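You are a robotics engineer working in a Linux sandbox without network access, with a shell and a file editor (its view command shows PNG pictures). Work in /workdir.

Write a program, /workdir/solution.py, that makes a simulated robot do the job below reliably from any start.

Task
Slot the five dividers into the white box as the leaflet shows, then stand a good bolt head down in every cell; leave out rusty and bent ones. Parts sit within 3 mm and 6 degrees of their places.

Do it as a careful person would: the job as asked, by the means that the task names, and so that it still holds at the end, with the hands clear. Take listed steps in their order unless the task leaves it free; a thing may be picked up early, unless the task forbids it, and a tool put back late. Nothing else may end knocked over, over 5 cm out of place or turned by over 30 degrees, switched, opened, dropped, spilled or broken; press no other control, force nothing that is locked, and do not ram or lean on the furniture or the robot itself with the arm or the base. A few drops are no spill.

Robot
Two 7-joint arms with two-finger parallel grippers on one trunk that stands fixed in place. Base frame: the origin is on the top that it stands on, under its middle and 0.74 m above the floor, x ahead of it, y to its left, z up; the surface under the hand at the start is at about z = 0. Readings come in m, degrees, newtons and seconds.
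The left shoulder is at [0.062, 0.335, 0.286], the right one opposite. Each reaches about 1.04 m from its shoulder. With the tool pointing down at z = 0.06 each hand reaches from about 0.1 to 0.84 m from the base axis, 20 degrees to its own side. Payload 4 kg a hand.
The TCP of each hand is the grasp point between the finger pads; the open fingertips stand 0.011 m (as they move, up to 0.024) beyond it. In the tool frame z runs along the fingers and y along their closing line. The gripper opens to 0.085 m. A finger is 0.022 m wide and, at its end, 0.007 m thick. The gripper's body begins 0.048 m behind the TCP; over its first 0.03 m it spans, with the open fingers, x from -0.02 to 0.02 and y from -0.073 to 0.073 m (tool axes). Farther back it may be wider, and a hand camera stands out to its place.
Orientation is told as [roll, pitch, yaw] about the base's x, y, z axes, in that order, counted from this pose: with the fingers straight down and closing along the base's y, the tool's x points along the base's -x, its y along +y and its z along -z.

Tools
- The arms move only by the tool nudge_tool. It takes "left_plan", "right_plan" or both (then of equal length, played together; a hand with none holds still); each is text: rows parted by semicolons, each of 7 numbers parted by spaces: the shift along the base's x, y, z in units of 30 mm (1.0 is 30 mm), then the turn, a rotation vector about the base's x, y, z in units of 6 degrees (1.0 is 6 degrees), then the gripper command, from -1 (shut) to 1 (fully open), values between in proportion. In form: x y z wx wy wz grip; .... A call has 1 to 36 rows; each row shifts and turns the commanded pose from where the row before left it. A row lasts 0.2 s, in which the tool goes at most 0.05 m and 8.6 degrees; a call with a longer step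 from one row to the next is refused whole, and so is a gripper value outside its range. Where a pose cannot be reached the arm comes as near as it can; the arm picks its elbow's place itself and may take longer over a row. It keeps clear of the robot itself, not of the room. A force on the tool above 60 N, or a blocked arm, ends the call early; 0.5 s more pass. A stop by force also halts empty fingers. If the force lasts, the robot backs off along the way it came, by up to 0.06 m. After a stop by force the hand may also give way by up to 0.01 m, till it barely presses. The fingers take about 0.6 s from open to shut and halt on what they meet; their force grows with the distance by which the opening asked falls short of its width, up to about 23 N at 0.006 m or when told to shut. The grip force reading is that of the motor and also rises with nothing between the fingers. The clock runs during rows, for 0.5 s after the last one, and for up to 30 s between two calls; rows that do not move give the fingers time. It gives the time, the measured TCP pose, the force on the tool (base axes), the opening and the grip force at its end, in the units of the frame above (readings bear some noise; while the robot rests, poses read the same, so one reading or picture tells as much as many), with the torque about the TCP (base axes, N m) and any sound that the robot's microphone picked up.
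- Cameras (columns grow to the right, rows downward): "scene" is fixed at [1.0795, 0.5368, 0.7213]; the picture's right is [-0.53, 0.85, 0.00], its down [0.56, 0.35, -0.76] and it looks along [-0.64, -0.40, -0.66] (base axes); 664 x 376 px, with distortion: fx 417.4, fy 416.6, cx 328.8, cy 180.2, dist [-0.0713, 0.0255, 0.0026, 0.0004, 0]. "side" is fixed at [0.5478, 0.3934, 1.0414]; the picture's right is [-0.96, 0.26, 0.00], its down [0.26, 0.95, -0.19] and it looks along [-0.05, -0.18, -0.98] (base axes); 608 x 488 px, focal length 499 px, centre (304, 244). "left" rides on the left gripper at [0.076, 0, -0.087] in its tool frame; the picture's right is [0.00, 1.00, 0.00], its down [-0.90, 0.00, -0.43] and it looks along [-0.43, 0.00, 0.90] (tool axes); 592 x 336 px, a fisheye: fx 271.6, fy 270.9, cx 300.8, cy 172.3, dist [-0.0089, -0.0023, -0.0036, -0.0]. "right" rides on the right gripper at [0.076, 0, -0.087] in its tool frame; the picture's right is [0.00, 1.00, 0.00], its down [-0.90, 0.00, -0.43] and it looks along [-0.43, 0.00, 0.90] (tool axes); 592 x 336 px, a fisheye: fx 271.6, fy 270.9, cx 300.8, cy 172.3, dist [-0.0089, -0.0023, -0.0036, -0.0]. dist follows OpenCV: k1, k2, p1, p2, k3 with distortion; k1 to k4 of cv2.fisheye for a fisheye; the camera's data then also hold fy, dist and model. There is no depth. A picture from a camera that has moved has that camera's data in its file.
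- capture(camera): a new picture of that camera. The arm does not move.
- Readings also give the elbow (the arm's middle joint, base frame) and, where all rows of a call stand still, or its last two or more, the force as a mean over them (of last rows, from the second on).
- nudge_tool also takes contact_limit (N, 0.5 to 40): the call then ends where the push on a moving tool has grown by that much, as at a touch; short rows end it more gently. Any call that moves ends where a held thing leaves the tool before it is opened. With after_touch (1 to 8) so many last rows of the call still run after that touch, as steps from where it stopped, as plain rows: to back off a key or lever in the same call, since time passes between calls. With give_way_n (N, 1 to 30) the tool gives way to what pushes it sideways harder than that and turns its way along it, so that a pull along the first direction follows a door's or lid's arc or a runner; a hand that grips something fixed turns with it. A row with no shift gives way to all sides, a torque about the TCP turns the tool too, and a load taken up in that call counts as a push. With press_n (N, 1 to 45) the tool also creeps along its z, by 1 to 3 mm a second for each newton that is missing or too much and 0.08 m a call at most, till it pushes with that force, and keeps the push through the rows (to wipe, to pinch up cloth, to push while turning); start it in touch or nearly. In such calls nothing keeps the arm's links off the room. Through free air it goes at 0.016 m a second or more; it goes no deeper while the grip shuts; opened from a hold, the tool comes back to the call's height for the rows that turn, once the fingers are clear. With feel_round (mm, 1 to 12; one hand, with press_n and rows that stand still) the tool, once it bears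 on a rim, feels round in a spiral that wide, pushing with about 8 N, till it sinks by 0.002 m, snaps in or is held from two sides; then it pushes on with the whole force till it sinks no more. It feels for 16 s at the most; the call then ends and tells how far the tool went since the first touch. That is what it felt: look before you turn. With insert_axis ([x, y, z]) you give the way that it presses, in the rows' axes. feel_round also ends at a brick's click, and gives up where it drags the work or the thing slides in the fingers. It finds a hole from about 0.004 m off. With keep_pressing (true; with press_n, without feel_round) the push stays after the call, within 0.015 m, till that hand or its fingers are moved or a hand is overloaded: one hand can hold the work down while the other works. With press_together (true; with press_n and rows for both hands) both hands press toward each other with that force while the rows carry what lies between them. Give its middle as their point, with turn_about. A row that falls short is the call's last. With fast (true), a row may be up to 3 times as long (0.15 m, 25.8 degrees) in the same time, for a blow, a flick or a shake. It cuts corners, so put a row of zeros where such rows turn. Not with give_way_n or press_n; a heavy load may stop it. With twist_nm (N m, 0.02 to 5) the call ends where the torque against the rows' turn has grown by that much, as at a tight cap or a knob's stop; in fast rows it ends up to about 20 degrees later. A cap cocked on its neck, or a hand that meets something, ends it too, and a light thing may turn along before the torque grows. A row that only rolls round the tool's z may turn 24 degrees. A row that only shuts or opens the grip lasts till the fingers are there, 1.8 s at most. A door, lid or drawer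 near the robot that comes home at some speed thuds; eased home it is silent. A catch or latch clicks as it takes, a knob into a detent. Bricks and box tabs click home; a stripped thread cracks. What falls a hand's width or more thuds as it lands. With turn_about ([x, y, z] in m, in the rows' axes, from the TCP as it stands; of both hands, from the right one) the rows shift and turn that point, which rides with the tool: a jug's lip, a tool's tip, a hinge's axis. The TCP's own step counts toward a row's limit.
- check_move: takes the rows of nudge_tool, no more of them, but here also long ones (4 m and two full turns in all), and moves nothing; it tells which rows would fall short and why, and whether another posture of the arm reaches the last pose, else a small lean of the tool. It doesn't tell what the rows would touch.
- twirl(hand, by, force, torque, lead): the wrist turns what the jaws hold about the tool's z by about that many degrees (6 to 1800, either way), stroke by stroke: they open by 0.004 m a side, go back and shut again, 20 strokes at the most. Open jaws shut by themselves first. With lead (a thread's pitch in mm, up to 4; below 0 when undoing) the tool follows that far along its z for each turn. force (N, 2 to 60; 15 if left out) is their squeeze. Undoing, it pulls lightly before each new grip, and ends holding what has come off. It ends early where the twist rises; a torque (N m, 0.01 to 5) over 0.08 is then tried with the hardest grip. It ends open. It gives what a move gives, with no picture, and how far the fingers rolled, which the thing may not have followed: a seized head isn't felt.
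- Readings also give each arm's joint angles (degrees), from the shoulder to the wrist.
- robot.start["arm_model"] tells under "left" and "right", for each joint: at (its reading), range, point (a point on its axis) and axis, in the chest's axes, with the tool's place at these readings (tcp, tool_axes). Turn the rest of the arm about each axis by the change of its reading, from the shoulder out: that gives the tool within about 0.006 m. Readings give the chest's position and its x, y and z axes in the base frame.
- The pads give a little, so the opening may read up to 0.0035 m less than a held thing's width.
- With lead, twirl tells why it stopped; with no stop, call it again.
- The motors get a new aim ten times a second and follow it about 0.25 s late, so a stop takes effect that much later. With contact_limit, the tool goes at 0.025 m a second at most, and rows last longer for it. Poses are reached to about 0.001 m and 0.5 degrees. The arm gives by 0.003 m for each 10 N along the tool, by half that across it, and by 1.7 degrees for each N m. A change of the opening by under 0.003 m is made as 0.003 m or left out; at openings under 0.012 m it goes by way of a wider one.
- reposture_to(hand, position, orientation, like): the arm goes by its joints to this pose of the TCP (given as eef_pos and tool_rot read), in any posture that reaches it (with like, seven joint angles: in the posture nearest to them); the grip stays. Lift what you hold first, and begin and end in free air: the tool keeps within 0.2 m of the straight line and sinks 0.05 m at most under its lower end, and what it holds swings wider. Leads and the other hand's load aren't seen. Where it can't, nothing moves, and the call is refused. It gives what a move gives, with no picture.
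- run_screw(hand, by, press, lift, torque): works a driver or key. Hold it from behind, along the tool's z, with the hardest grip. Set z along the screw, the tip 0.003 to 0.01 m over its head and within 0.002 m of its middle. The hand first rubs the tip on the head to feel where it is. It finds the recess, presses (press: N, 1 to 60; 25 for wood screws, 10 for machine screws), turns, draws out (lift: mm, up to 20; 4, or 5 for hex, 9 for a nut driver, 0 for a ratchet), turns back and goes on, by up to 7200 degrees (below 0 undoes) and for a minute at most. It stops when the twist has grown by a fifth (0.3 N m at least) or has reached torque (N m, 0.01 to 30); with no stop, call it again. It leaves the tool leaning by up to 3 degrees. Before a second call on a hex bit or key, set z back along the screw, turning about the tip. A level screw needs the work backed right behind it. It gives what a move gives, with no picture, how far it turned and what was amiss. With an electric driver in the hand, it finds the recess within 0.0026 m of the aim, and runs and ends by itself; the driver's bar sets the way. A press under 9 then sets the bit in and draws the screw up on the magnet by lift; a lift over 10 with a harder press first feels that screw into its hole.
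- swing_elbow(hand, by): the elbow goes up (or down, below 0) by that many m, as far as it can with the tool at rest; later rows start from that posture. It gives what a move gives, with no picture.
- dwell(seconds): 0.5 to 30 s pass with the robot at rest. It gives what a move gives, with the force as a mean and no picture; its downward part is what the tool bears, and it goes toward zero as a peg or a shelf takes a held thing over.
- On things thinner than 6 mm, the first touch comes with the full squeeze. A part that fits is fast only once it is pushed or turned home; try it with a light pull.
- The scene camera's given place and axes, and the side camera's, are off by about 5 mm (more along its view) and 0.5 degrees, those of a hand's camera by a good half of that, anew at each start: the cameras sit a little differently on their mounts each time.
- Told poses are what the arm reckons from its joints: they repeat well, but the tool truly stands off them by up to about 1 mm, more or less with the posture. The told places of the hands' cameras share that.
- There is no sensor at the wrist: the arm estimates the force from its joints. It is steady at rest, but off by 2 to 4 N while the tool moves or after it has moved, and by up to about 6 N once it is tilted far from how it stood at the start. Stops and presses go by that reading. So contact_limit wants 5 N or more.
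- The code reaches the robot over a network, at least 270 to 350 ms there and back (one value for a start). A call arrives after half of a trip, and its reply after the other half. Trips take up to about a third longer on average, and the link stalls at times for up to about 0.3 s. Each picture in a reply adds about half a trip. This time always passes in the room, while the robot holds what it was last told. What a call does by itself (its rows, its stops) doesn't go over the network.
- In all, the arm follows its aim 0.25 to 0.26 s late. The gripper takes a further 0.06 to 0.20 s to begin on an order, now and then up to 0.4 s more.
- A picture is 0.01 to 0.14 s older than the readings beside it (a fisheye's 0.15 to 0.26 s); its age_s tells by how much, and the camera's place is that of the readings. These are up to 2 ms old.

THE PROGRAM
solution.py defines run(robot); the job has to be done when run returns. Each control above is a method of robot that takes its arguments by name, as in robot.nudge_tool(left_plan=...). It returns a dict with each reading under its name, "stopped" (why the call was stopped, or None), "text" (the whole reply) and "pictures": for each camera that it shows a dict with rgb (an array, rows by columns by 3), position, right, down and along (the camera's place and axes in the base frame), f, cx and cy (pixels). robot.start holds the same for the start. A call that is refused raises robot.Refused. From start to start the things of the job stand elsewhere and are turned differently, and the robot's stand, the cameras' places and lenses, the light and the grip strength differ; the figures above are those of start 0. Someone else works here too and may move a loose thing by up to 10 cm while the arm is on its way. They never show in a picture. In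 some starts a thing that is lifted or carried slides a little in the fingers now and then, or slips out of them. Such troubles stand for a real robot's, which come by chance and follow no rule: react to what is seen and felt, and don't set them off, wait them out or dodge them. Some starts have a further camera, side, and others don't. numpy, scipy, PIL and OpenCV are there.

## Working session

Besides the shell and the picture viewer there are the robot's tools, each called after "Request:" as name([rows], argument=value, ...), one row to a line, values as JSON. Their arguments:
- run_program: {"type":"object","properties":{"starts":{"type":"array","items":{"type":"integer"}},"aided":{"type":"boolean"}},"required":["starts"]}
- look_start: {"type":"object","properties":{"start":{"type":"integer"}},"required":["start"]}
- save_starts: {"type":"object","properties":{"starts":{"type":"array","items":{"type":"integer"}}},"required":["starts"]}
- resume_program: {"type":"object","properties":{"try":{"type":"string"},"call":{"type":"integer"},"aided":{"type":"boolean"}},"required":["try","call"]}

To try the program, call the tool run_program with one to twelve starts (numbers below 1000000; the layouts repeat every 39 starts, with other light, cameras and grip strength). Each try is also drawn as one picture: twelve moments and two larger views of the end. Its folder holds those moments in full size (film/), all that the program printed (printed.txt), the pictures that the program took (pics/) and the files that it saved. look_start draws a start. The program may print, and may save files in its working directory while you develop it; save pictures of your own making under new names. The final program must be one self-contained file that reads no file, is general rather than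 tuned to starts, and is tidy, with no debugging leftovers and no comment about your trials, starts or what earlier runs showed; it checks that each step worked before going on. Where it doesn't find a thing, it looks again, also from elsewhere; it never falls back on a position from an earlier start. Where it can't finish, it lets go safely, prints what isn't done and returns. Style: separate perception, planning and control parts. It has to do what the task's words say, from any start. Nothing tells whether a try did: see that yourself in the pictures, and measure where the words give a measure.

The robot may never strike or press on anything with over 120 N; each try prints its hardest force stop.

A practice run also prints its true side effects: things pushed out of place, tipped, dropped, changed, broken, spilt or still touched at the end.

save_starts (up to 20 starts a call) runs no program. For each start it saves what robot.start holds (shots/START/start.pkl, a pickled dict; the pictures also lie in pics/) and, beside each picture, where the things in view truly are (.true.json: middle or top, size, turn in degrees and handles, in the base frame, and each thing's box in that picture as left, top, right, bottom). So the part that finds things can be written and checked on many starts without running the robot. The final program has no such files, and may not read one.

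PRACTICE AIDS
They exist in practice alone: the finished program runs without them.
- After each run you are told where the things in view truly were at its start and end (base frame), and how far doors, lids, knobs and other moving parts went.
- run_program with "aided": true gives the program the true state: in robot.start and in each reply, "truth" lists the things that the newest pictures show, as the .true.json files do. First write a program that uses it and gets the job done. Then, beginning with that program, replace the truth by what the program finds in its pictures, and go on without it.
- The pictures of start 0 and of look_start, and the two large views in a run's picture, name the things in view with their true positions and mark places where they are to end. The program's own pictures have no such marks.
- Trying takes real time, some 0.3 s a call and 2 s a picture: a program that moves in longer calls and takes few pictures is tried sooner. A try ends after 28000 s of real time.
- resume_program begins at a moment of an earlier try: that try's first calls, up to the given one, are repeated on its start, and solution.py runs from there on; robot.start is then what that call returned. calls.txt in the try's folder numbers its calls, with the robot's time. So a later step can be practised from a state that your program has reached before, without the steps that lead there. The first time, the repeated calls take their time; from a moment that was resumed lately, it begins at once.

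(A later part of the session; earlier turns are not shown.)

```bash
cd /workdir; cat src/p1_view.py src/p2_fit.py
```

```text
# ======================================================================================
# Perception: pictures
# ======================================================================================

@dataclass
class Calibration:
    """A camera's error on its mount in its own axes (shift, turn), and the gains that take out its colour cast."""
    mount: tuple = (0.0,) * 6
    gains: tuple = (1.0,) * 3


class View:
    """One picture and its camera. `tool` and `opening` tell of the hand that the camera rides on, if it does."""

    def __init__(self, picture, calibration=None, tool=None, opening=FULL_OPENING):
        calibration = calibration or Calibration()
        self.rgb = picture["rgb"] * np.array(calibration.gains, np.float32)
        self.focal = np.array([picture["f"], picture.get("fy", picture["f"])])
        self.centre = np.array([picture["cx"], picture["cy"]])
        self.fisheye = picture.get("model") == "fisheye"
        self.dist = np.array(picture.get("dist", np.zeros(5)), float)
        self.told_position = np.array(picture["position"], float) if tool is None else tool.points(CAMERA_AT)
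        u, _, vt = np.linalg.svd(np.array([picture[k] for k in ("right", "down", "along")], float).T)
        self.told_axes = u @ vt
        self.tool, self.opening = tool, opening
        self.remount(calibration.mount)
        red, green, blue = np.moveaxis(self.rgb, 2, 0)
        self.channels = {
            "blue": blue,
            "log blue": 100 * np.log(blue + 20),
            "log warm": 100 * np.log((red + green) / 2 + 20),
            "steel": blue - 0.55 * red,
        }
        self.clear = self._clear_pixels()

    def remount(self, mount):
        self.position = self.told_position + self.told_axes @ mount[:3]
        self.axes = self.told_axes @ Rotation.from_rotvec(mount[3:]).as_matrix()

    def project(self, points):
        q = (np.asarray(points, float) - self.position) @ self.axes
        x, y, z, k = q[..., 0], q[..., 1], q[..., 2], self.dist
        if self.fisheye:
            r = np.hypot(x, y) + 1e-12
            t = np.minimum(np.arctan2(r, z), 1.5)
            gain = t * np.polyval([k[3], k[2], k[1], k[0], 1.0], t * t) / r
            u, v = x * gain, y * gain
        else:
            x, y = (np.clip(a / np.maximum(z, 1e-6), -1.5, 1.5) for a in (x, y))
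            r2 = x * x + y * y
            gain = np.polyval([k[4], k[1], k[0], 1.0], r2)
            u = x * gain + 2 * k[2] * x * y + k[3] * (r2 + 2 * x * x)
            v = y * gain + 2 * k[3] * x * y + k[2] * (r2 + 2 * y * y)
        return np.stack([u, v], -1) * self.focal + self.centre

    def silhouette(self, bodies, margin=0):
        """Mask of the pixels that convex bodies, each given by its corners, cover."""
        mask = np.zeros(self.rgb.shape[:2], np.uint8)
        for body in bodies:
            hull = cv2.convexHull(np.round(self.project(body) * 16).astype(np.int32))
            cv2.fillConvexPoly(mask, hull, 1, shift=4)
        if margin:
            mask = cv2.dilate(mask, cv2.getStructuringElement(cv2.MORPH_ELLIPSE, (2 * margin + 1,) * 2))
        return mask > 0

    def _clear_pixels(self):
        """Pixels that show the room: neither the black round a fisheye's disc nor the own fingers."""
        rows, cols = self.rgb.shape[:2]
        clear = np.zeros((rows, cols), bool)
        clear[2:-2, 2:-2] = True
        if self.fisheye:
            v, u = np.mgrid[:rows, :cols]
            clear &= np.hypot(u - self.centre[0], v - self.centre[1]) < 0.485 * cols
        if self.tool is not None:
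            clear &= ~self.silhouette([self.tool.points(body) for body in hand_bodies(self.opening)], 3)
        return clear

    def sample(self, image, pixels):
        return map_coordinates(image, [pixels[..., 1], pixels[..., 0]], order=1, cval=0.0, output=float)

    def sees(self, points, clear=None):
        clear = self.clear if clear is None else clear
        return self.sample(clear.astype(np.float32), self.project(points)) > 0.99

    def colours(self, points):
        pixels = self.project(points)
        return np.stack([self.sample(self.rgb[..., c], pixels) for c in range(3)], -1)

    def from_above(self, image, grid, z):
        """The image as it would look from straight above if all of it lay at height z."""
        pixels = self.project(np.dstack([grid, np.full(grid.shape[:2], z)])).astype(np.float32)
        return cv2.remap(image.astype(np.float32), pixels[..., 0], pixels[..., 1], cv2.INTER_LINEAR)


def fingertip_reach(opening):
    """How far the fingertips stand beyond the TCP; they swing back as they open."""
    link = 0.0571
    return FINGER_REACH - link + np.sqrt(link ** 2 - (opening / 2 - 0.005) ** 2)


def hand_bodies(opening):
    """Convex pieces that cover the fingers and the palm, in the tool frame."""
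    tip, gap = fingertip_reach(opening), opening / 2
    bodies = [combinations((-0.02, 0.022), (-0.04, 0.04), (-0.07, -0.056))]
    for side in (-1, 1):
        end = combinations((-0.011, 0.011), (side * gap, side * (gap + 0.008)), (tip,))
        root = combinations((-0.011, 0.011), (side * gap, side * (gap + 0.016)), (tip - 0.038, tip - 0.02))
        knuckle = combinations((-0.019, 0.019), (side * (gap + 0.002), side * (gap + 0.033)), (tip - 0.038,))
        palm = combinations((-0.019, 0.019), (side * 0.004, side * 0.075), (-0.07,))
        bodies += [np.vstack([end, root]), np.vstack([knuckle, palm])]
    return bodies


# ======================================================================================
# Perception: finding outlines
# ======================================================================================

@dataclass
class Edges:
    """Points on a thing's edges: along which way each edge runs, and to which side it is brighter."""
    points: np.ndarray
    along: np.ndarray
    bright: np.ndarray
    channel: str

    def at(self, frame):
        return Edges(frame.points(self.points), frame.directions(self.along), frame.directions(self.bright),
                     self.channel)


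def joined(pieces):
    return Edges(*(np.vstack([getattr(p, name) for p in pieces]) for name in ("points", "along", "bright")),
                 pieces[0].channel)


def line(start, end, bright, channel, step):
    start, end = np.array(start, float), np.array(end, float)
    length = np.linalg.norm(end - start)
    count = max(1, round(length / step))
    share = (np.arange(count)[:, None] + 0.5) / count
    ones = np.ones((count, 1))
    return Edges(start + share * (end - start), ones * (end - start) / length, ones * bright, channel)


def rectangle(half, z, outward, channel, step, inset=0.0):
    """`outward` is 1 if the outside is the brighter side, -1 if the inside is."""
    (a, b), (ai, bi) = half, (half[0] - inset, half[1] - inset)
    sides = [line((-ai, s * b, z), (ai, s * b, z), (0, s * outward, 0), channel, step) for s in (-1, 1)]
    sides += [line((s * a, -bi, z), (s * a, bi, z), (s * outward, 0, 0), channel, step) for s in (-1, 1)]
    return joined(sides)


def circle(x, y, z, radius, outward, channel, count):
    angle = 2 * np.pi * np.arange(count) / count
    radial = np.stack([np.cos(angle), np.sin(angle), 0 * angle], 1)
    return Edges([x, y, z] + radius * radial, np.cross(UP, radial), outward * radial, channel)


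def ground_grid(centre, half, step):
    xs, ys = (c + np.arange(-round(h / step), round(h / step) + 1) * step for c, h in zip(centre, half))
    return np.dstack(np.meshgrid(xs, ys))


DIRECTIONS = 24
CROSS = cv2.getStructuringElement(cv2.MORPH_CROSS, (3, 3))


def edge_maps(view, grid, z, channel):
    """For each of DIRECTIONS ways, how clearly the plane at height z grows brighter that way (0..1)."""
    image = view.from_above(cv2.GaussianBlur(view.channels[channel], (0, 0), 0.6), grid, z)
    seen = cv2.erode(view.from_above(view.clear, grid, z), np.ones((3, 3))) > 0.99
    gx, gy = (cv2.Sobel(image, cv2.CV_32F, dx, 1 - dx) / 4 for dx in (1, 0))
    size = np.hypot(gx, gy) + 1e-3
    weight = seen * size ** 2 / (size ** 2 + 18 ** 2)
    maps = []
    for angle in 2 * np.pi * np.arange(DIRECTIONS) / DIRECTIONS:
        cosine = np.maximum((gx * np.cos(angle) + gy * np.sin(angle)) / size, 0)
        maps.append(cv2.dilate((weight * cosine ** 8).astype(np.float32), CROSS))
    return maps


def match_outline(view, outline, centre, half, step, yaws):
    """How well a list of level Edges fits at each yaw and at each place of a grid (0..1)."""
    pad = int(max(np.linalg.norm(e.points[:, :2], axis=1).max() for e in outline) / step) + 2
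    grid = ground_grid(centre, np.add(half, pad * step), step)
    rows, cols = grid.shape[0] - 2 * pad, grid.shape[1] - 2 * pad
    score = np.zeros((len(yaws), rows, cols), np.float32)
    for edges in outline:
        maps = edge_maps(view, grid, edges.points[0, 2], edges.channel)
        for layer, yaw in zip(score, yaws):
            turned = edges.at(level((0, 0, yaw)))
            ways = np.arctan2(turned.bright[:, 1], turned.bright[:, 0]) * DIRECTIONS / (2 * np.pi)
            total = np.zeros_like(layer)
            for (i, j), way in zip(np.round(turned.points[:, :2] / step).astype(int) + pad, ways):
                total += maps[round(way) % DIRECTIONS][j:j + rows, i:i + cols]
            layer += total / (len(ways) * len(outline))
    return score, grid[pad:-pad, pad:-pad]


def rough_outline(name):
    """A coarse outline of the box, the rack or the tray; all three look the same after half a turn."""
    if name == "box":
        return [rectangle(np.subtract(RIM_INNER, 0.001), RIM_Z, 1, "log blue", 0.014, 0.004),
                rectangle(np.add(RIM_OUTER, 0.001), RIM_Z, -1, "log blue", 0.014, 0.004)]
    if name == "rack":
        top, reach = PLATE_Z + DIVIDER_HEIGHT, DIVIDER_LENGTH["short"] / 2
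        sides = [line((-reach, y + s * 0.0025, top), (reach, y + s * 0.0025, top), (0, -s, 0), "log warm", 0.025)
                 for y in RACK_PITCH * np.arange(-2, 3) for s in (-1, 1)]
        return [rectangle(RACK_HALF, RACK_Z / 2, 1, "log warm", 0.016), joined(sides)]
    tips = [circle(x, y, PLATE_Z + BOLT_LENGTH, SHANK_RADIUS, -1, "log blue", 4) for x, y in POCKETS]
    return [rectangle(TRAY_HALF, TRAY_Z / 2, 1, "log warm", 0.016), joined(tips)]


def find_roughly(name, views, centre, half, step, taken=()):
    """The best place (x, y, yaw) for a thing, away from the `taken` places, and how well it fits there."""
    yaws = deg(np.arange(0, 180, 3))
    slack = 2 * round(0.007 / step) + 1
    votes, best = 0.0, 0.0
    for view in views:
        score, grid = match_outline(view, rough_outline(name), centre, half, step, yaws)
        loose = maximum_filter(score, (3, slack, slack), mode=("wrap", "nearest", "nearest"))
        votes = votes + loose ** 4 + 0.3 * score ** 4
        best = np.maximum(best, loose)
    for other in taken:
        votes[:, np.linalg.norm(grid - other[:2], axis=2) < 0.145] = 0
    k, j, i = np.unravel_index(votes.argmax(), votes.shape)
    return np.array([*grid[j, i], yaws[k]]), float(best[k, j, i])


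# ======================================================================================
# Perception: fitting shapes to a fraction of a pixel
# ======================================================================================

LEAST_STEP = {"blue": 10.0, "log blue": 7.0, "log warm": 5.0, "steel": 4.0}


def trace_edges(view, edges, usable, reach, clear=None):
    """Look across each expected edge point for the real edge, up to `reach` pixels away.
    Gives the pixels found, the directions looked in, and which points were in sight and found."""
    pixels = view.project(edges.points)
    along = view.project(edges.points + 1e-3 * edges.along) - pixels
    along /= np.linalg.norm(along, axis=1, keepdims=True) + 1e-12
    across = along[:, ::-1] * [-1, 1]
    brighter = view.project(edges.points + 1e-3 * edges.bright) - pixels
    across *= np.sign((brighter * across).sum(1, keepdims=True))
    steps = np.arange(-reach - 1.5, reach + 1.51, 0.25)
    lines = pixels[:, None] + steps[None, :, None] * across[:, None]
    image = view.channels[edges.channel]
    profile = np.mean([view.sample(image, lines + k * along[:, None]) for k in (-1, 0, 1)], 0)
    slope = 4 * gaussian_filter1d(profile, 2.0, axis=1, order=1, mode="nearest")
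    open_air = view.sample((view.clear if clear is None else clear).astype(np.float32), lines) > 0.99
    peak = (slope[:, 1:-1] >= slope[:, :-2]) & (slope[:, 1:-1] > slope[:, 2:]) & open_air[:, 1:-1]
    merit = peak * slope[:, 1:-1] * (np.abs(steps[1:-1]) <= reach) / (1 + (steps[1:-1] / reach) ** 2)
    rows, best = np.arange(len(pixels)), merit.argmax(1) + 1
    low, top, high = (slope[rows, best + k] for k in (-1, 0, 1))
    offset = steps[best] + 0.125 * np.clip((high - low) / (2 * top - low - high + 1e-9), -1, 1)
    in_sight = usable & open_air[:, np.abs(steps) <= 1.5].all(1)
    found = in_sight & (merit.max(1) > 0) & (top > LEAST_STEP[edges.channel])
    return pixels + offset[:, None] * across, across, in_sight, found


@dataclass
class Fit:
    values: np.ndarray
    shares: np.ndarray
    counts: np.ndarray

    @property
    def share(self):
        """The share of the edge points in sight that lie on real edges."""
        return float(self.shares @ self.counts / max(self.counts.sum(), 1))

    @property
    def weakest(self):
        """The same for the weakest group of edges."""
        return float(min(self.shares[self.counts >= 8], default=0.0))


def fit_shape(views, shape, guess, spread, reaches, clears=None):
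    """Adjust the values of `shape(values, view)`, a list of (Edges, usable), to the pictures.
    `spread` is how far each value may be off its guess; `reaches` narrow the search, in pixels."""
    guess, spread = np.array(guess, float), np.array(spread, float)
    clears = clears or [None] * len(views)
    values = guess.copy()

    def trace(reach):
        return [[trace_edges(view, edges, usable, reach, clear) for edges, usable in shape(values, view)]
                for view, clear in zip(views, clears)]

    def misses(trial, traces):
        return [[((view.project(edges.points) - pixels) * across).sum(1)
                 for (edges, _), (pixels, across, _, _) in zip(shape(trial, view), traced)]
                for view, traced in zip(views, traces)]

    for reach in reaches:
        traces = trace(reach)
        found = np.concatenate([t[3] for traced in traces for t in traced])

        def flat(trial):
            return np.concatenate([m for per_view in misses(trial, traces) for m in per_view])[found]

        miss = flat(values)
        jacobian = np.stack([(flat(values + 0.01 * step) - miss) / 0.01 for step in np.diag(spread)], 1)
        shift, drift = np.zeros(len(values)), (values - guess) / spread
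        for tolerance in np.geomspace(reach, max(0.4, reach / 8), 8):
            weight = 1 / (1 + ((miss + jacobian @ shift) / tolerance) ** 2) ** 2
            shift = -np.linalg.solve(jacobian.T @ (weight[:, None] * jacobian) + np.eye(len(values)),
                                     jacobian.T @ (weight * miss) + drift)
        values = values + shift * spread
    traces = trace(2.0)
    hits = np.sum([[(t[3] & (np.abs(m) < 1.0)).sum() for t, m in zip(traced, per_view)]
                   for traced, per_view in zip(traces, misses(values, traces))], 0)
    counts = np.sum([[t[2].sum() for t in traced] for traced in traces], 0)
    return Fit(values, hits / np.maximum(counts, 1), counts)


def edge_strength(view, edges, clear=None):
    """How much brighter the picture is on the bright side of each edge point (-1..1, 0 if hidden)."""
    pixels = view.project(edges.points)
    across = view.project(edges.points + 1e-3 * edges.bright) - pixels
    across *= 1.3 / (np.linalg.norm(across, axis=-1, keepdims=True) + 1e-12)
    image = view.channels[edges.channel]
    step = view.sample(image, pixels + across) - view.sample(image, pixels - across)
    return np.tanh(step / (6 * LEAST_STEP[edges.channel])) * view.sees(edges.points, clear)


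def best_guess(view, shape, guesses, clear=None, penalty=0.0):
    """Of many guesses, one a row, the one whose edges lie best on those of the picture."""
    merit = np.mean([(edge_strength(view, edges, clear) * usable).sum(-1) / np.maximum(usable.sum(-1), 1)
                     for edges, usable in shape(guesses, view)], 0)
    return guesses[np.argmax(merit - penalty)]


def everywhere(edges):
    return edges, np.ones(edges.points.shape[:-1], bool)


def facing(view, edges, outward=1):
    """How far the camera stands on the outer side of each edge point."""
    return outward * ((view.position - edges.points) * edges.bright).sum(1)


RIM_EDGES = (rectangle(RIM_INNER, RIM_Z, 1, "blue", 0.004, 0.004),
             rectangle(RIM_OUTER, RIM_Z, -1, "blue", 0.004, 0.004))


def box_shape(values, view):
    """The white rim. Its outer edge counts only where the white wall below it is out of sight."""
    inner, outer = (edges.at(level(values)) for edges in RIM_EDGES)
    return [everywhere(inner), (outer, facing(view, outer, -1) < -0.003)]


def plate_shape(half, height, values, view):
    """A dark plate against the table: its foot on the near sides, its top on the far sides.
    The sides along x and those along y count apart."""
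    sides = rectangle(half, 0.0, 1, "log warm", 0.006, 0.004)
    edges = sides.at(level(values))
    edges.points[:, 2] = height * (facing(view, edges) < 0)
    return [(edges, sides.along[:, axis] > 0.5) for axis in (0, 1)]


def fit_box(views, guess, reaches=(16, 10, 5, 2)):
    return fit_shape(views, box_shape, guess, (0.01, 0.01, 0.1), reaches)


def calibrate_camera(views, box):
    """From pictures of the box's white rim taken all round: the fit of the box and the camera's calibration."""
    def shape(values, view):
        view.remount(values[3:])
        return box_shape(values[:3], view)

    spread = [0.02, 0.02, 0.1] + [0.003] * 3 + [0.006] * 3
    fit = fit_shape(views, shape, [*box, 0, 0, 0, 0, 0, 0], spread, (16, 12, 6, 3, 2, 2))
    rim = rectangle(np.add(RIM_INNER, RIM_OUTER) / 2, RIM_Z, 1, "blue", 0.004, 0.004).at(level(fit.values)).points
    white = np.median(np.vstack([view.colours(rim) for view in views]), 0)
    return fit, Calibration(tuple(fit.values[3:]), tuple(220 / np.maximum(white, 50)))
```

```bash
cd /workdir; cat src/p3a_parts.py src/p3b_stray.py
```

```text
def fit_rack(views, guess, reaches=(16, 10, 5, 2)):
    def shape(values, view):
        return plate_shape(RACK_HALF, RACK_Z, values, view)
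    return fit_shape(views, shape, guess, (0.01, 0.01, 0.1), reaches)


POCKET_EDGES = joined([circle(x, y, TRAY_Z, POCKET_RADIUS, 1, "log warm", 12) for x, y in POCKETS])


def fit_tray(views, guess, reaches=(16, 10, 5)):
    def shape(values, view):
        return plate_shape(TRAY_HALF, TRAY_Z, values, view) + [everywhere(POCKET_EDGES.at(level(values)))]

    rough = fit_shape(views, lambda values, view: shape(values, view)[:2], guess, (0.01, 0.01, 0.1), reaches)
    return fit_shape(views, shape, rough.values, (0.003, 0.003, 0.03), (3, 2))


# ======================================================================================
# Perception: dividers
# ======================================================================================

def top_spans(kind):
    """The stretches of a divider's light top edge; the long one's is broken by its slots."""
    end = DIVIDER_LENGTH[kind] / 2 - CHAMFER[0]
    slots = np.array([-CELL_PITCH, 0.0, CELL_PITCH] if kind == "long" else [])
    return list(zip([-end, *slots + SLOT_MOUTH], [*slots - SLOT_MOUTH, end]))


def top_edges(kind):
    half = DIVIDER_THICKNESS / 2
    return joined([line((a + 0.003, s * half, 0), (b - 0.003, s * half, 0), (0, -s, 0), "log warm", 0.004)
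                   for a, b in top_spans(kind) for s in (-1, 1)])


TOP_EDGES = {kind: top_edges(kind) for kind in DIVIDER_LENGTH}


def fit_divider_line(views, slot):
    """The frame `slot`, shifted sideways and turned onto a divider's top edge in the pictures."""
    def shape(values, view):
        return [everywhere(TOP_EDGES["short"].at(slot @ level((0.0, *values))))]
    return slot @ level((0.0, *fit_shape(views, shape, (0, 0), (0.003, 0.02), (4, 2)).values))


def ridge_profile(views, frame, xs):
    """Whether a light, thin top edge shows at each x along a frame's x axis: above 0 if so, 0 if it is hidden."""
    total, count = 0.0, 1e-6
    for view in views:
        left, middle, right = (frame.points(np.c_[xs, np.full((len(xs), 2), (y, 0))]) for y in (-0.003, 0, 0.003))
        light = [view.sample(view.channels["log warm"], view.project(p)) for p in (left, middle, right)]
        ridge = np.mean([np.tanh(np.maximum(light[1] - light[k], 0) / 25) for k in (0, 2)], 0) - 0.35
        total, count = total + ridge * view.sees(middle), count + view.sees(middle)
    return total / count


SHIFTS = np.linspace(-0.03, 0.03, 121)


def divider_merits(views, frame, kind):
    """For each of SHIFTS along a frame's x axis, how much of a divider's top edge shows there, in metres."""
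    step = 0.0005
    xs = np.arange(-0.11, 0.11, step)
    covered = np.any([(xs > a + SHIFTS[:, None]) & (xs < b + SHIFTS[:, None]) for a, b in top_spans(kind)], 0)
    return step * covered @ ridge_profile(views, frame, xs)


def find_racked_dividers(views, rack):
    found = []
    for y in RACK_PITCH * np.arange(-2, 3):
        frame = fit_divider_line(views, level(rack) @ level((0, y, 0), PLATE_Z + DIVIDER_HEIGHT))
        merit, shift, kind = max((merit, shift, kind) for kind in DIVIDER_LENGTH
                                 for merit, shift in zip(divider_merits(views, frame, kind), SHIFTS))
        if merit > 0.02:
            found.append(Part(kind, frame @ level((shift, 0, 0))))
    return found


def find_racked_divider(view, divider):
    """A close look along a divider in the rack; None if it isn't there."""
    frame = fit_divider_line([view], divider.frame)
    merits = divider_merits([view], frame, divider.kind)
    return Part(divider.kind, frame) if np.interp(0, SHIFTS, merits) > max(0.02, 0.75 * merits.max()) else None


def find_seated_divider(view, goal):
    """The divider in the grooves of `goal`, however high or askew it sits there, or None.
    The camera has to look at its face."""
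    def frame(values):
        return goal.frame @ Frame(values[..., :1] * UP, rotation("y", values[..., 1]))

    def shape(values, view):
        return [everywhere(TOP_EDGES[goal.kind].at(frame(values)))]

    guesses = combinations(np.arange(0, 0.05, 0.001), deg(np.arange(-20, 20.1, 1.0)))
    guesses = guesses[np.abs(np.sin(guesses[:, 1])) * DIVIDER_LENGTH[goal.kind] / 2 <= guesses[:, 0] + 0.002]
    guess = best_guess(view, shape, guesses, penalty=0.1 * (guesses[:, 0] > 0.002))
    fit = fit_shape([view], shape, guess, (0.003, 0.03), (2, 2))
    return Part(goal.kind, frame(fit.values)) if fit.share > 0.45 else None


# ======================================================================================
# Perception: bolts
# ======================================================================================

HEAD_EDGES = rectangle(HEAD_HALF, HEAD_HEIGHT - BOLT_LENGTH, -1, "steel", 0.0015, 0.001)
TIP_EDGES = circle(0, 0, 0, TIP_RADIUS, -1, "blue", 24)


def bolt_shape(frame, view):
    """The head's top face, the shank's two flanks and the far rim of the tip, as the camera sees them."""
    eye = frame.inverse().points(view.position[None])
    toward = eye * [1, 1, 0] / np.linalg.norm(eye[..., :2], axis=-1, keepdims=True)
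    side = np.cross(UP, toward)
    head, sight = HEAD_EDGES.points, eye - HEAD_EDGES.points
    nearest = -(head * sight)[..., :2].sum(-1) / ((sight[..., :2] ** 2).sum(-1) + 1e-12)
    passing = head + np.clip(nearest, 0, -head[:, 2] / sight[..., 2])[..., None] * sight
    in_sight = np.linalg.norm(passing[..., :2], axis=-1) > SHANK_RADIUS + 0.001
    sign, depth = combinations((-1, 1), np.arange(0.004, 0.046, 0.003)).T[..., None]
    flanks = Edges(sign * SHANK_RADIUS * side - depth * UP, UP[None], -sign * side, "steel")
    angle = np.linspace(-1, 1, 9)[:, None]
    radial = np.sin(angle) * side - np.cos(angle) * toward
    tip = Edges(TIP_RADIUS * radial, np.cross(UP, radial), -radial, "steel")
    return [(HEAD_EDGES.at(frame), in_sight), everywhere(flanks.at(frame)), everywhere(tip.at(frame))]


def standing_frame(place, values):
    """A bolt's frame; the values are its tip's x and y in the frame `place`, its yaw, and its lean about x and y."""
    axes = rotation("x", values[..., 3]) @ rotation("y", values[..., 4]) @ rotation("z", values[..., 2])
    return place @ Frame(values[..., :3] * [1, 1, 0], axes)


def find_pocketed_bolt(view, bolt, others):
    """A close look at a bolt in the tray, among the `others` that may stand in the way; None if it isn't there."""
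    def distance(part):
        return np.linalg.norm((part.top - view.position)[:2])

    def shape(values, view):
        return bolt_shape(standing_frame(bolt.frame, values), view)

    ring = circle(0, 0, 0, SHANK_RADIUS, 1, "steel", 8).points
    shank = np.vstack([ring, ring + (HEAD_HEIGHT - BOLT_LENGTH) * UP])
    nearer = [other.frame.points(shank) for other in others if distance(other) < distance(bolt) - 0.005]
    clear = view.clear & ~view.silhouette(nearer, 1)
    shifts = np.linspace(-0.003, 0.003, 7)
    guess = best_guess(view, shape, combinations(shifts, shifts, deg(np.arange(-90, 90, 6)), [0], [0]), clear)
    fit = fit_shape([view], shape, guess, (0.003, 0.003, 0.15, 0.007, 0.007), (3, 2, 2), [clear])
    found = Part("bolt", bolt.frame @ level(fit.values[:3]))
    return found if fit.shares[0] > 0.5 and fit.share > 0.5 else None


def find_seated_bolt(view, goal):
    """The bolt in the cell of `goal`, upright or leaning on a wall, or None. The camera has to look
    nearly straight down into the cell, where the tip is bright and the head lies in the shade."""
    def tip_shape(values, view):
        return [everywhere(TIP_EDGES.at(goal.frame @ level(values)))]

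    def head_shape(values, view):
        edges, in_sight = bolt_shape(standing_frame(goal.frame, values), view)[0]
        return [(replace(edges, channel="log blue"), in_sight)]

    shifts = np.arange(-0.016, 0.0161, 0.0007)
    guess = best_guess(view, tip_shape, combinations(shifts, shifts, [0]))
    x, y, _ = fit_shape([view], tip_shape, guess, (0.002, 0.002, 1e-6), (3, 2)).values
    red, _, blue = view.colours(goal.frame.points(0.6 * TIP_EDGES.points + [x, y, 0])).T
    if np.mean((blue > 60) & (blue > 0.75 * red)) < 0.8:
        return None
    leans = deg([0, *range(-22, -11), *range(12, 23)])
    leans = leans[(np.abs(y + BOLT_LENGTH * np.sin(leans)) < CELL_HALF - HEAD_HALF[1] + 0.002) | (leans == 0)]
    guesses = combinations([x], [y], deg(np.arange(-90, 90, 4)), leans, [0])
    guesses = (guesses[:, None] + combinations([0], [0], [0], deg([-1, 0, 1]), deg([-1, 0, 1]))).reshape(-1, 5)
    guess = best_guess(view, head_shape, guesses, penalty=0.25 * (np.abs(guesses[:, 3]) > deg(6)))
    fit = fit_shape([view], head_shape, guess, (1e-6, 1e-6, 0.15, 0.03, 0.03), (3, 2, 2))
    frame = standing_frame(goal.frame, fit.values)
    if abs(fit.values[3]) < deg(6):
        frame = Frame(frame.points(-0.045 * UP) + 0.045 * UP, rotation("z", frame.yaw))
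    return Part("bolt", frame)


def judge_bolt(views, bolt):
    """The bolt at this place as it really stands, and whether it is a good one. A rusty one shows
    no steel outline, and a bent one shows it best with its tip off to one side."""
    x, y = combinations(*[np.linspace(-0.014, 0.014, 29)] * 2).T
    frames = standing_frame(bolt.frame, np.c_[x, y, 0 * x, -y / BOLT_LENGTH, x / BOLT_LENGTH])
    merits = np.mean([edge_strength(view, edges).mean(-1) for view in views
                      for edges, _ in bolt_shape(frames, view)[1:] + [everywhere(TIP_EDGES.at(frames))]], 0)
    straight, best = merits[np.hypot(x, y) < 0.0045].max(), merits.max()
    if straight - (best - straight) > 0.5:
        return bolt, True
    return (Part("bolt", frames[merits.argmax()]) if best > 0.5 else bolt), False


def pocket_places(tray):
    """A bolt as it would stand in each pocket."""
    return [Part("bolt", level(tray) @ level((x, y, 0), PLATE_Z + BOLT_LENGTH)) for x, y in POCKETS]


def views_of_tip(views, bolt):
    around = bolt.frame.points(combinations((-0.012, 0.012), (-0.012, 0.012), (0,)))
    return [view for view in views if view.sees(around).all()]


def find_twist(view, grasp):
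    """How far a bolt has turned about its own axis between the fingers since it was gripped as `grasp`.
    It may also have slid along the tool's x and z and swung about the closing line."""
    near_side = np.sign(grasp.inverse().points(CAMERA_AT)[1])
    x, y = HEAD_HALF
    foot = line((0.001 - x, near_side * y, -BOLT_LENGTH), (x - 0.001, near_side * y, -BOLT_LENGTH),
                (0, -near_side, 0), "steel", 0.0015)

    def shape(slide, view):
        swing = Frame(PINCH_AT + slide[..., :3], rotation("y", slide[..., 3])) @ Frame(-PINCH_AT, np.eye(3))
        frame = view.tool @ swing @ grasp @ Frame(np.zeros(3), rotation("z", slide[..., 4]))
        head, _, tip = bolt_shape(frame, view)
        return [head, everywhere(foot.at(frame)), tip]

    clear = np.ones_like(view.clear)
    guesses = combinations(np.arange(-0.004, 0.0041, 0.001), [0], [0, 0.003, 0.005, 0.007, 0.009, 0.011],
                           deg([0, -3, 3, -5, 5, -7, 7, -9, 9, -11, 11]), deg(np.arange(-24, 25, 4)))
    unlikely = np.abs(guesses) @ [20, 0, 8, 0.5, 0.05] + 0.2 * (guesses[:, 3] != 0) + 0.04 * (guesses[:, 2] > 0.002)
    guess = best_guess(view, shape, guesses, clear, unlikely)
    return fit_shape([view], shape, guess, (0.001, 0.0005, 0.0001, deg(0.05), deg(6)), (2, 2), [clear]).values[4]


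# ======================================================================================
# Perception: a part that has fallen and lies anyhow
# ======================================================================================

def stencil(kind):
    """Points just inside a part and points just outside it, counted from its middle."""
    if kind == "bolt":
        def rings(radius, heights, count=6):
            return np.vstack([circle(0, 0, z, radius, 1, "", count).points for z in heights])

        x, y, foot = *HEAD_HALF, -BOLT_LENGTH
        inside = [rings(SHANK_RADIUS - 0.0012, np.linspace(-0.002, foot + 0.012, 9)),
                  combinations([1e-3 - x, 4e-3 - x, x - 4e-3, x - 1e-3], [1e-3 - y, y - 1e-3], foot + np.r_[1, 4, 7] / 1e3)]
        outside = [rings(SHANK_RADIUS + 0.002, np.linspace(-0.002, foot + 0.012, 9)), rings(0.003, [0.002]),
                   combinations([-x - 0.002, x + 0.002], [-y / 2, y / 2], [foot + 0.004]),
                   combinations([2e-3 - x, 0, x - 2e-3], [-y / 2, y / 2], [foot - 0.002]),
                   combinations([2e-3 - x, x - 2e-3], [-y - 0.002, y + 0.002], foot + np.r_[2, 6] / 1e3)]
    else:
        def border(grown):
            half = (DIVIDER_LENGTH[kind] / 2 + grown, DIVIDER_HEIGHT / 2 + grown)
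            points = rectangle(half, 0.0, 1, "", 0.008, 0.005).points[:, [0, 2, 1]]
            return points[np.abs(points[:, :1] - SLOTS[kind]).min(1) > 0.004] - DIVIDER_HEIGHT / 2 * UP

        slots = np.linspace(0.003, 0.021, 4) * (1 if kind == "long" else -1)
        inside = [border(-0.0015), border(-0.008), combinations(SLOTS[kind], [0], -slots - DIVIDER_HEIGHT / 2)]
        outside = [border(0.0015), combinations(SLOTS[kind], [0], slots - DIVIDER_HEIGHT / 2)]
    return [np.vstack(points) + HEIGHT[kind] / 2 * UP for points in (inside, outside)]


def likeness(view, kind, scene):
    """For each pixel, how much it looks like a part of this kind (-1..1). It is 0 where the pixel can't tell: at
    upright things, which hide a part or look like one, and for a divider on the table, which has the same colour."""
    red, green, blue = np.moveaxis(cv2.GaussianBlur(view.rgb, (0, 0), 0.6), 2, 0)
    if kind == "bolt":
        steel = blue - 0.55 * red
        halfway = np.maximum(cv2.dilate(steel, np.ones((5, 5))) / 2, 24)
        votes = np.clip(np.minimum(steel - halfway, 1.2 * red + 10 - blue) / 12, -1, 1)
    else:
        votes = np.clip(np.minimum((green - 115) / 15, (green - blue - 25) / 8), -1, 1)
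        on_plates = view.silhouette([block.outline for block in scene.plates])
        votes = np.minimum(votes, cv2.erode(on_plates.astype(np.uint8), np.ones((5, 5))))
    return votes * (view.clear & ~view.silhouette([block.outline for block in scene.upright], 2))


def find_stray(views, kind, scene, centre, half, step):
    """The pose, in a square round `centre`, in which a part fits all the views best, and how well it does.
    The views vote on a grid of points in space; random poses are then bred on those votes."""
    low = np.r_[centre[:2] - half, -0.006]
    axes = [np.arange(start, end, step) for start, end in zip(low, np.r_[centre[:2] + half, 0.135])]
    grid = combinations(*axes)
    votes = np.mean([view.sample(likeness(view, kind, scene), view.project(grid)) for view in views], 0)
    volume = np.where(scene.room(grid) < -0.002, np.minimum(votes, 0) - 0.3, votes).reshape([len(a) for a in axes])
    inside, outside = stencil(kind)

    def merits(frames):
        inner, outer = (map_coordinates(volume, np.moveaxis(frames.points(points) - low, -1, 0) / step, order=1)
                        for points in (inside, outside))
        return inner.mean(-1) - 0.5 * outer.mean(-1)

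    random = np.random.default_rng(0)
    weights = np.maximum(volume.ravel(), 0) ** 4 + 1e-12
    frames = Frame(grid[random.choice(len(grid), 30000, p=weights / weights.sum())],
                   Rotation.random(30000, random).as_matrix())
    flips = Rotation.from_rotvec(np.pi * np.vstack([np.zeros((9, 3)), np.eye(3)])).as_matrix()
    for size, parents in zip(np.geomspace(1, 0.03, 16), np.geomspace(1000, 10, 16).astype(int)):
        best = np.argsort(-merits(frames))[:parents]
        change = random.normal(size=(6000, 6)) * size * (np.arange(6000)[:, None] >= parents)
        turns = Rotation.from_rotvec(change[:, 3:] * [0.3, 0.3, 0.5]).as_matrix()
        turns[parents:] = turns[parents:] @ random.choice(flips, 6000 - parents)
        frames = frames[np.resize(best, 6000)] @ Frame(0.008 * change[:, :3], turns)
    final = merits(frames)
    return Part(kind, frames[final.argmax()] @ level((0, 0, 0), HEIGHT[kind] / 2)), float(final.max())
```

```bash
cd /workdir; cat src/p4a_plan.py src/p4b_rescue.py
```

```text
# ======================================================================================
# Planning
# ======================================================================================

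HIGH_Z = 0.38
CARRY_Z = {"long": 0.085, "short": 0.085, "bolt": 0.102}
UPPER_ARM = 0.421
FOREARM = 0.314
WRIST_TO_TCP = 0.31
WRIST_RANGE = (0.262, 0.714)
PITCHES = deg([0, 5, -5, 10, -10, 15, -15, 20, -20, 25, -25, 30, -30])
CHANGE_OF_ARMS = deg(4)
FLIPS = [level((0, 0, 0)), level((0, 0, np.pi))]


def raised(pose, height):
    return pose + [0, 0, height, 0, 0, 0]


def backed(pose, distance):
    """The pose drawn back along the fingers."""
    return np.r_[tool_frame(pose).points(-distance * UP), pose[3:]]


def glide(start, end, step):
    """Poses, one a row, that lead from start to end and ease in and out."""
    change = end - start
    rows = max(np.linalg.norm(change[:3]) / step, np.abs(change[3:]).sum() / deg(8))
    weights = np.ones(max(1, int(np.ceil(rows - 0.01))))
    if rows > 1.5:
        weights = np.r_[0.5, weights[1:], 0.5]
    return [start + share * change for share in np.cumsum(weights) / weights.sum()]


def grasp_for(kind, pitch):
    """A part's frame in the tool's when it is held by its top, the hand leaning by `pitch` about its closing
    line. The fingers close on a divider's faces, and on a bolt's shank in line with its head."""
    hand = rotation("z", np.pi / 2 if kind == "bolt" else 0.0) @ rotation("y", pitch) @ TOOL_DOWN
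    return Frame(PINCH_AT, np.eye(3)) @ Frame(-GRIP_DEPTH / 2 * UP, hand).inverse()


def holding_pose(part, grasp, near_yaw):
    """The pose of a hand that holds a part as `grasp`; of the two ways round, the one near `near_yaw`."""
    poses = [pose_of(part.frame @ flip @ grasp.inverse(), near_yaw) for flip in FLIPS]
    return min(poses, key=lambda pose: abs(pose[5] - near_yaw))


def carry_lift(part):
    """How far a part has to rise to pass over everything in the row."""
    return max(CARRY_Z[part.kind] - (part.top[2] - HEIGHT[part.kind]), 0.02)


def misfit(part, goal):
    """How far a part is from its goal: the distance of its middle, and the angle."""
    relative = goal.frame.inverse() @ part.frame
    relative = relative @ level((0, 0, wrap(relative.yaw, np.pi) - relative.yaw))
    middle = -HEIGHT[part.kind] / 2 * UP
    return np.linalg.norm(relative.points(middle) - middle), Rotation.from_matrix(relative.axes).magnitude()


class Reach:
    """Where an arm can hold its hand with the fingers pointing more or less down."""

    def __init__(self, shoulder):
        self.shoulder = shoulder

    def bearing(self, point):
        return np.arctan2(point[1] - self.shoulder[1], point[0] - self.shoulder[0])

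    def easy_yaw(self, point, yaw=None):
        """The yaw with the wrist in the middle of its range, or the one in line with `yaw` nearest to it."""
        middle = self.bearing(point) - np.pi
        return middle if yaw is None else middle + wrap(yaw - middle, np.pi)

    def margin(self, pose):
        distance = np.linalg.norm(tool_frame(pose).points(-WRIST_TO_TCP * UP) - self.shoulder)
        return min(distance - WRIST_RANGE[0], WRIST_RANGE[1] - distance)

    def allows(self, pose):
        """Whether the arm reaches a pose, however it leans, with its three wrist joints well inside their ranges."""
        if self.margin(pose) < 0:
            return False
        tool = tool_frame(pose)
        wrist = tool.points(-WRIST_TO_TCP * UP)
        span = np.linalg.norm(wrist - self.shoulder)
        dip = (np.arccos((FOREARM ** 2 + span ** 2 - UPPER_ARM ** 2) / (2 * FOREARM * span))
               - np.arcsin((wrist - self.shoulder)[2] / span))
        forearm, elbow_hinge, _ = (rotation("z", self.bearing(wrist)) @ rotation("y", dip)).T
        hinge = np.cross(forearm, tool.axes[:, 2])
        hinge /= np.linalg.norm(hinge) + 1e-9
        angles = np.arccos(np.clip([hinge @ elbow_hinge, forearm @ tool.axes[:, 2], -hinge @ tool.axes[:, 1]], -1, 1))
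        return angles[0] < deg(100) and deg(15) < angles[1] < deg(110) and angles[2] < deg(150)

    def pose_for(self, tool):
        return pose_of(tool, self.easy_yaw(tool.origin))

    def nearest(self, pose):
        """The pose, shifted toward or away from the shoulder as far as it takes to reach it."""
        outward = np.r_[rotation("z", self.bearing(pose))[:, 0], 0, 0, 0]
        shifts = sorted(np.arange(-0.5, 0.3, 0.005), key=abs)
        return next((pose + s * outward for s in shifts if self.margin(pose + s * outward) >= 0), pose)

    def rest(self):
        point = self.shoulder + [0.32, 0.06 * np.sign(self.shoulder[1]), 0.0]
        return np.array([point[0], point[1], HIGH_Z, 0, 0, self.easy_yaw(point)])

    def hold(self, part, grasp):
        """The pose that holds a part where it is, and by what margin the arm reaches it and can lift from it."""
        easy = self.easy_yaw(part.top)
        poses = [holding_pose(part, grasp, easy + turn) for turn in deg([0, -35, 35])]
        margins = [min(self.margin(pose), self.margin(raised(pose, carry_lift(part)))) for pose in poses]
        best = np.argmax(np.minimum(margins, 0))
        return poses[best], margins[best]

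    def best_grasp(self, *parts):
        """The most upright grasp with which the arm reaches a part in all the given places, and its cost."""
        options = []
        for pitch in PITCHES:
            grasp = grasp_for(parts[0].kind, pitch)
            shortfall = -min(self.hold(part, grasp)[1] for part in parts)
            if shortfall <= 0:
                return grasp, abs(pitch)
            options.append((grasp, 1 + 100 * shortfall + abs(pitch)))
        return min(options, key=lambda option: option[1])


def viewpoint(point, yaw, height, slant=deg(16)):
    """The pose whose camera sees a point from `height` above it, `slant` off the vertical."""
    pose = np.array([0, 0, 0, 0, 0, yaw], float)
    camera = point + height * (UP - np.tan(slant) * rotation("z", yaw)[:, 0])
    pose[:3] = camera - tool_frame(pose).points(CAMERA_AT)
    return pose


def plan_transfer(reaches, at_work, parts, goals):
    """Which arm (by its reach) should bring which part to which goal next, and with what grasp.
    An arm first takes what is easy for it and hard for the other one."""
    options = []
    for reach, other in (reaches, reaches[::-1]):
        def hardship(part):
            return reach.best_grasp(part)[1], other.hold(part, grasp_for(part.kind, 0.0))[1]

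        part, goal = min(parts, key=hardship), min(goals, key=hardship)
        grasp, cost = reach.best_grasp(part, goal)
        options.append((cost + CHANGE_OF_ARMS * (reach is not at_work), reach, part, goal, grasp))
    return min(options, key=lambda option: option[0])[1:]


# ======================================================================================
# Planning: picking up a part that has fallen
# ======================================================================================

MOST_LEAN = deg(55)
MEETING_Z = 0.17
APPROACH = 0.05
FINGER_PLAY = 0.012
TAKER_OPENING = 0.034


@cache
def hand_points(opening):
    """Points all over a hand, its camera and its wrist, in the tool frame."""
    camera = combinations((0.04, 0.1), (-0.035, 0.035), (-0.125, -0.072))
    wrist = np.vstack([circle(0, 0, z, 0.048, 1, "", 6).points for z in (-0.075, -0.05 - WRIST_TO_TCP)])
    share = np.linspace(0, 1, 9)[:, None, None, None]
    points = np.vstack([(share * body[:, None] + (1 - share) * body).reshape(-1, 3)
                        for body in hand_bodies(opening) + [camera, wrist]])
    return points[np.unique(np.round(points / 0.004), axis=0, return_index=True)[1]]


def swept(tool, opening):
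    """The hand's points on its way in to a frame, and the room that each needs; only the fingertips may touch."""
    points = hand_points(opening)
    needed = np.minimum(0.1 * (fingertip_reach(opening) - points[:, 2]) - 0.0015, 0.008)
    return np.vstack([tool.points(points - back * UP) for back in np.linspace(0, APPROACH, 3)]), np.tile(needed, 3)


def is_free(scene, pose, *openings):
    sweeps = (swept(tool_frame(pose), opening) for opening in openings)
    return all((scene.room(points) >= needed).all() for points, needed in sweeps)


def pinches(kind):
    """Ways to pinch a part: a point in its frame, the closing line, and the width there."""
    if kind == "bolt":
        lines = rotation("z", deg(np.arange(0, 360, 10)))
        return [(-depth * UP, axes, THICKNESS[kind]) for depth in (0.02, 0.036, 0.048, 0.064) for axes in lines]
    end, middle = DIVIDER_LENGTH[kind] / 2 - 0.012, -DIVIDER_HEIGHT / 2
    faces = combinations((-end, 0, end), [0], middle + np.array([-0.017, 0.017]))
    return ([(point, rotation("z", turn), THICKNESS[kind]) for point in faces for turn in (0, np.pi)]
            + [(point, rotation("x", turn), DIVIDER_HEIGHT) for turn in (-np.pi / 2, np.pi / 2)
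               for point in combinations((0.006 - end, 0, end - 0.006), [0], [middle])])


def pick_options(stray, scene, reaches):
    """(reach, pose, width) for each way to grip a fallen part where it lies, the surest first."""
    pitches = rotation("y", deg(np.arange(-180, 180, 10))) @ TOOL_DOWN
    options = []
    for point, closing, width in pinches(stray.kind):
        for axes in stray.frame.axes @ closing @ pitches:
            lean, slope = np.arccos(min(-axes[2, 2], 1)), abs(axes[2, 1])
            for depth in (0.0075, 0.0045, 0.0015) if width == DIVIDER_HEIGHT else (0.0075, 0.0045):
                tool = Frame(stray.frame.points(point) - (fingertip_reach(width) - depth) * axes[:, 2], axes)
                off_middle = np.linalg.norm(stray.frame.points(point) - stray.middle)
                if lean < MOST_LEAN:
                    options.append((lean + slope - 40 * depth + 10 * off_middle, tool, width))
    for _, tool, width in sorted(options, key=lambda option: option[0]):
        if min(block.distance(tool.points(hand_points(width))).min() for block in stray.blocks[-1:]) < -0.001:
            continue
        for reach in reaches:
            pose = reach.pose_for(tool)
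            way = [pose, backed(pose, APPROACH), raised(pose, MEETING_Z - stray.middle[2])]
            if all(map(reach.allows, way)) and is_free(scene, pose, width, width + FINGER_PLAY):
                yield reach, pose, width


def meeting_poses(kind, scene, giver, held, taker, grasp):
    """Poses in which one hand, holding a part as `held`, offers it and the other takes it as `grasp`; or None.
    The hands lean away from each other, over the part's holder if they can."""
    backs = [-frame.axes[2] for frame in (held, grasp)]
    up, apart = (v / (np.linalg.norm(v) + 1e-9) for v in (backs[0] + backs[1], backs[0] - backs[1]))
    if backs[0] @ up < np.cos(MOST_LEAN):
        return None
    holder, box = scene.places[HOLDER[kind]], scene.places["box"]
    for share, turn in combinations((0, 0.4, 0.8), deg([0, 25, -25, 50, -50, 75, -75])):
        middle = level((*(holder + share * (box - holder))[:2], np.sign(giver.shoulder[1]) * np.pi / 2 + turn), MEETING_Z)
        part = middle @ Frame(np.zeros(3), np.array([apart, np.cross(up, apart), up])) @ level((0, 0, 0), HEIGHT[kind] / 2)
        hands = [(reach, reach.pose_for(part @ frame.inverse())) for reach, frame in ((giver, held), (taker, grasp))]
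        if all(reach.allows(pose) and reach.allows(backed(pose, APPROACH)) and is_free(scene, pose, TAKER_OPENING)
               for reach, pose in hands):
            return [pose for _, pose in hands]
    return None


def hands_apart(held, width, grasp):
    """Whether a second hand can come in to hold a part as `grasp` while the first holds it as `held`."""
    first, second = (swept(frame.inverse(), opening)[0]
                     for frame, opening in ((held, width + FINGER_PLAY), (grasp, TAKER_OPENING)))
    return np.isinf(KDTree(first).query(second, distance_upper_bound=0.009)[0]).all()


@dataclass
class Rescue:
    """One arm, the giver, grips a fallen part at `pick`. If there is a taker, it gets the part as `grasp`
    with the hands at the two `meeting` poses."""
    giver: Reach
    pick: np.ndarray
    width: float
    taker: Reach = None
    grasp: Frame = None
    meeting: list = None


def plan_rescue(stray, scene, reaches, goal):
    """How to get a fallen part into a grasp that can bring it to its goal; failing that, just how to lift it."""
    grasps = [grasp_for(stray.kind, pitch) for pitch in PITCHES]
    shifts = [0.0] if stray.kind == "bolt" else [0.0, 0.018, -0.018]
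    fitting = {reach: [grasp @ level((shift, 0, 0)) for shift in shifts for grasp in grasps
                       if reach.hold(goal, grasp @ level((shift, 0, 0)))[1] >= 0] for reach in reaches}
    lift_only = None
    for giver, pick, width in islice(pick_options(stray, scene, reaches), 60):
        lift_only = lift_only or Rescue(giver, pick, width)
        held, taker = tool_frame(pick).inverse() @ stray.frame, reaches[giver is reaches[0]]
        for grasp in (grasp @ flip for grasp in fitting[taker] for flip in FLIPS):
            meeting = hands_apart(held, width, grasp) and meeting_poses(stray.kind, scene, giver, held, taker, grasp)
            if meeting:
                return Rescue(giver, pick, width, taker, grasp, meeting)
    return lift_only


def free_spot(scene, name):
    """The point on top of the rack or the tray that is farthest from everything that stands there."""
    points = level(scene.places[name], TRAY_Z).points(combinations(*[np.linspace(-0.05, 0.05, 11)] * 2, [0]))
    return points[np.argmax(np.min([block.distance(points) for block in scene.upright], 0))]
```

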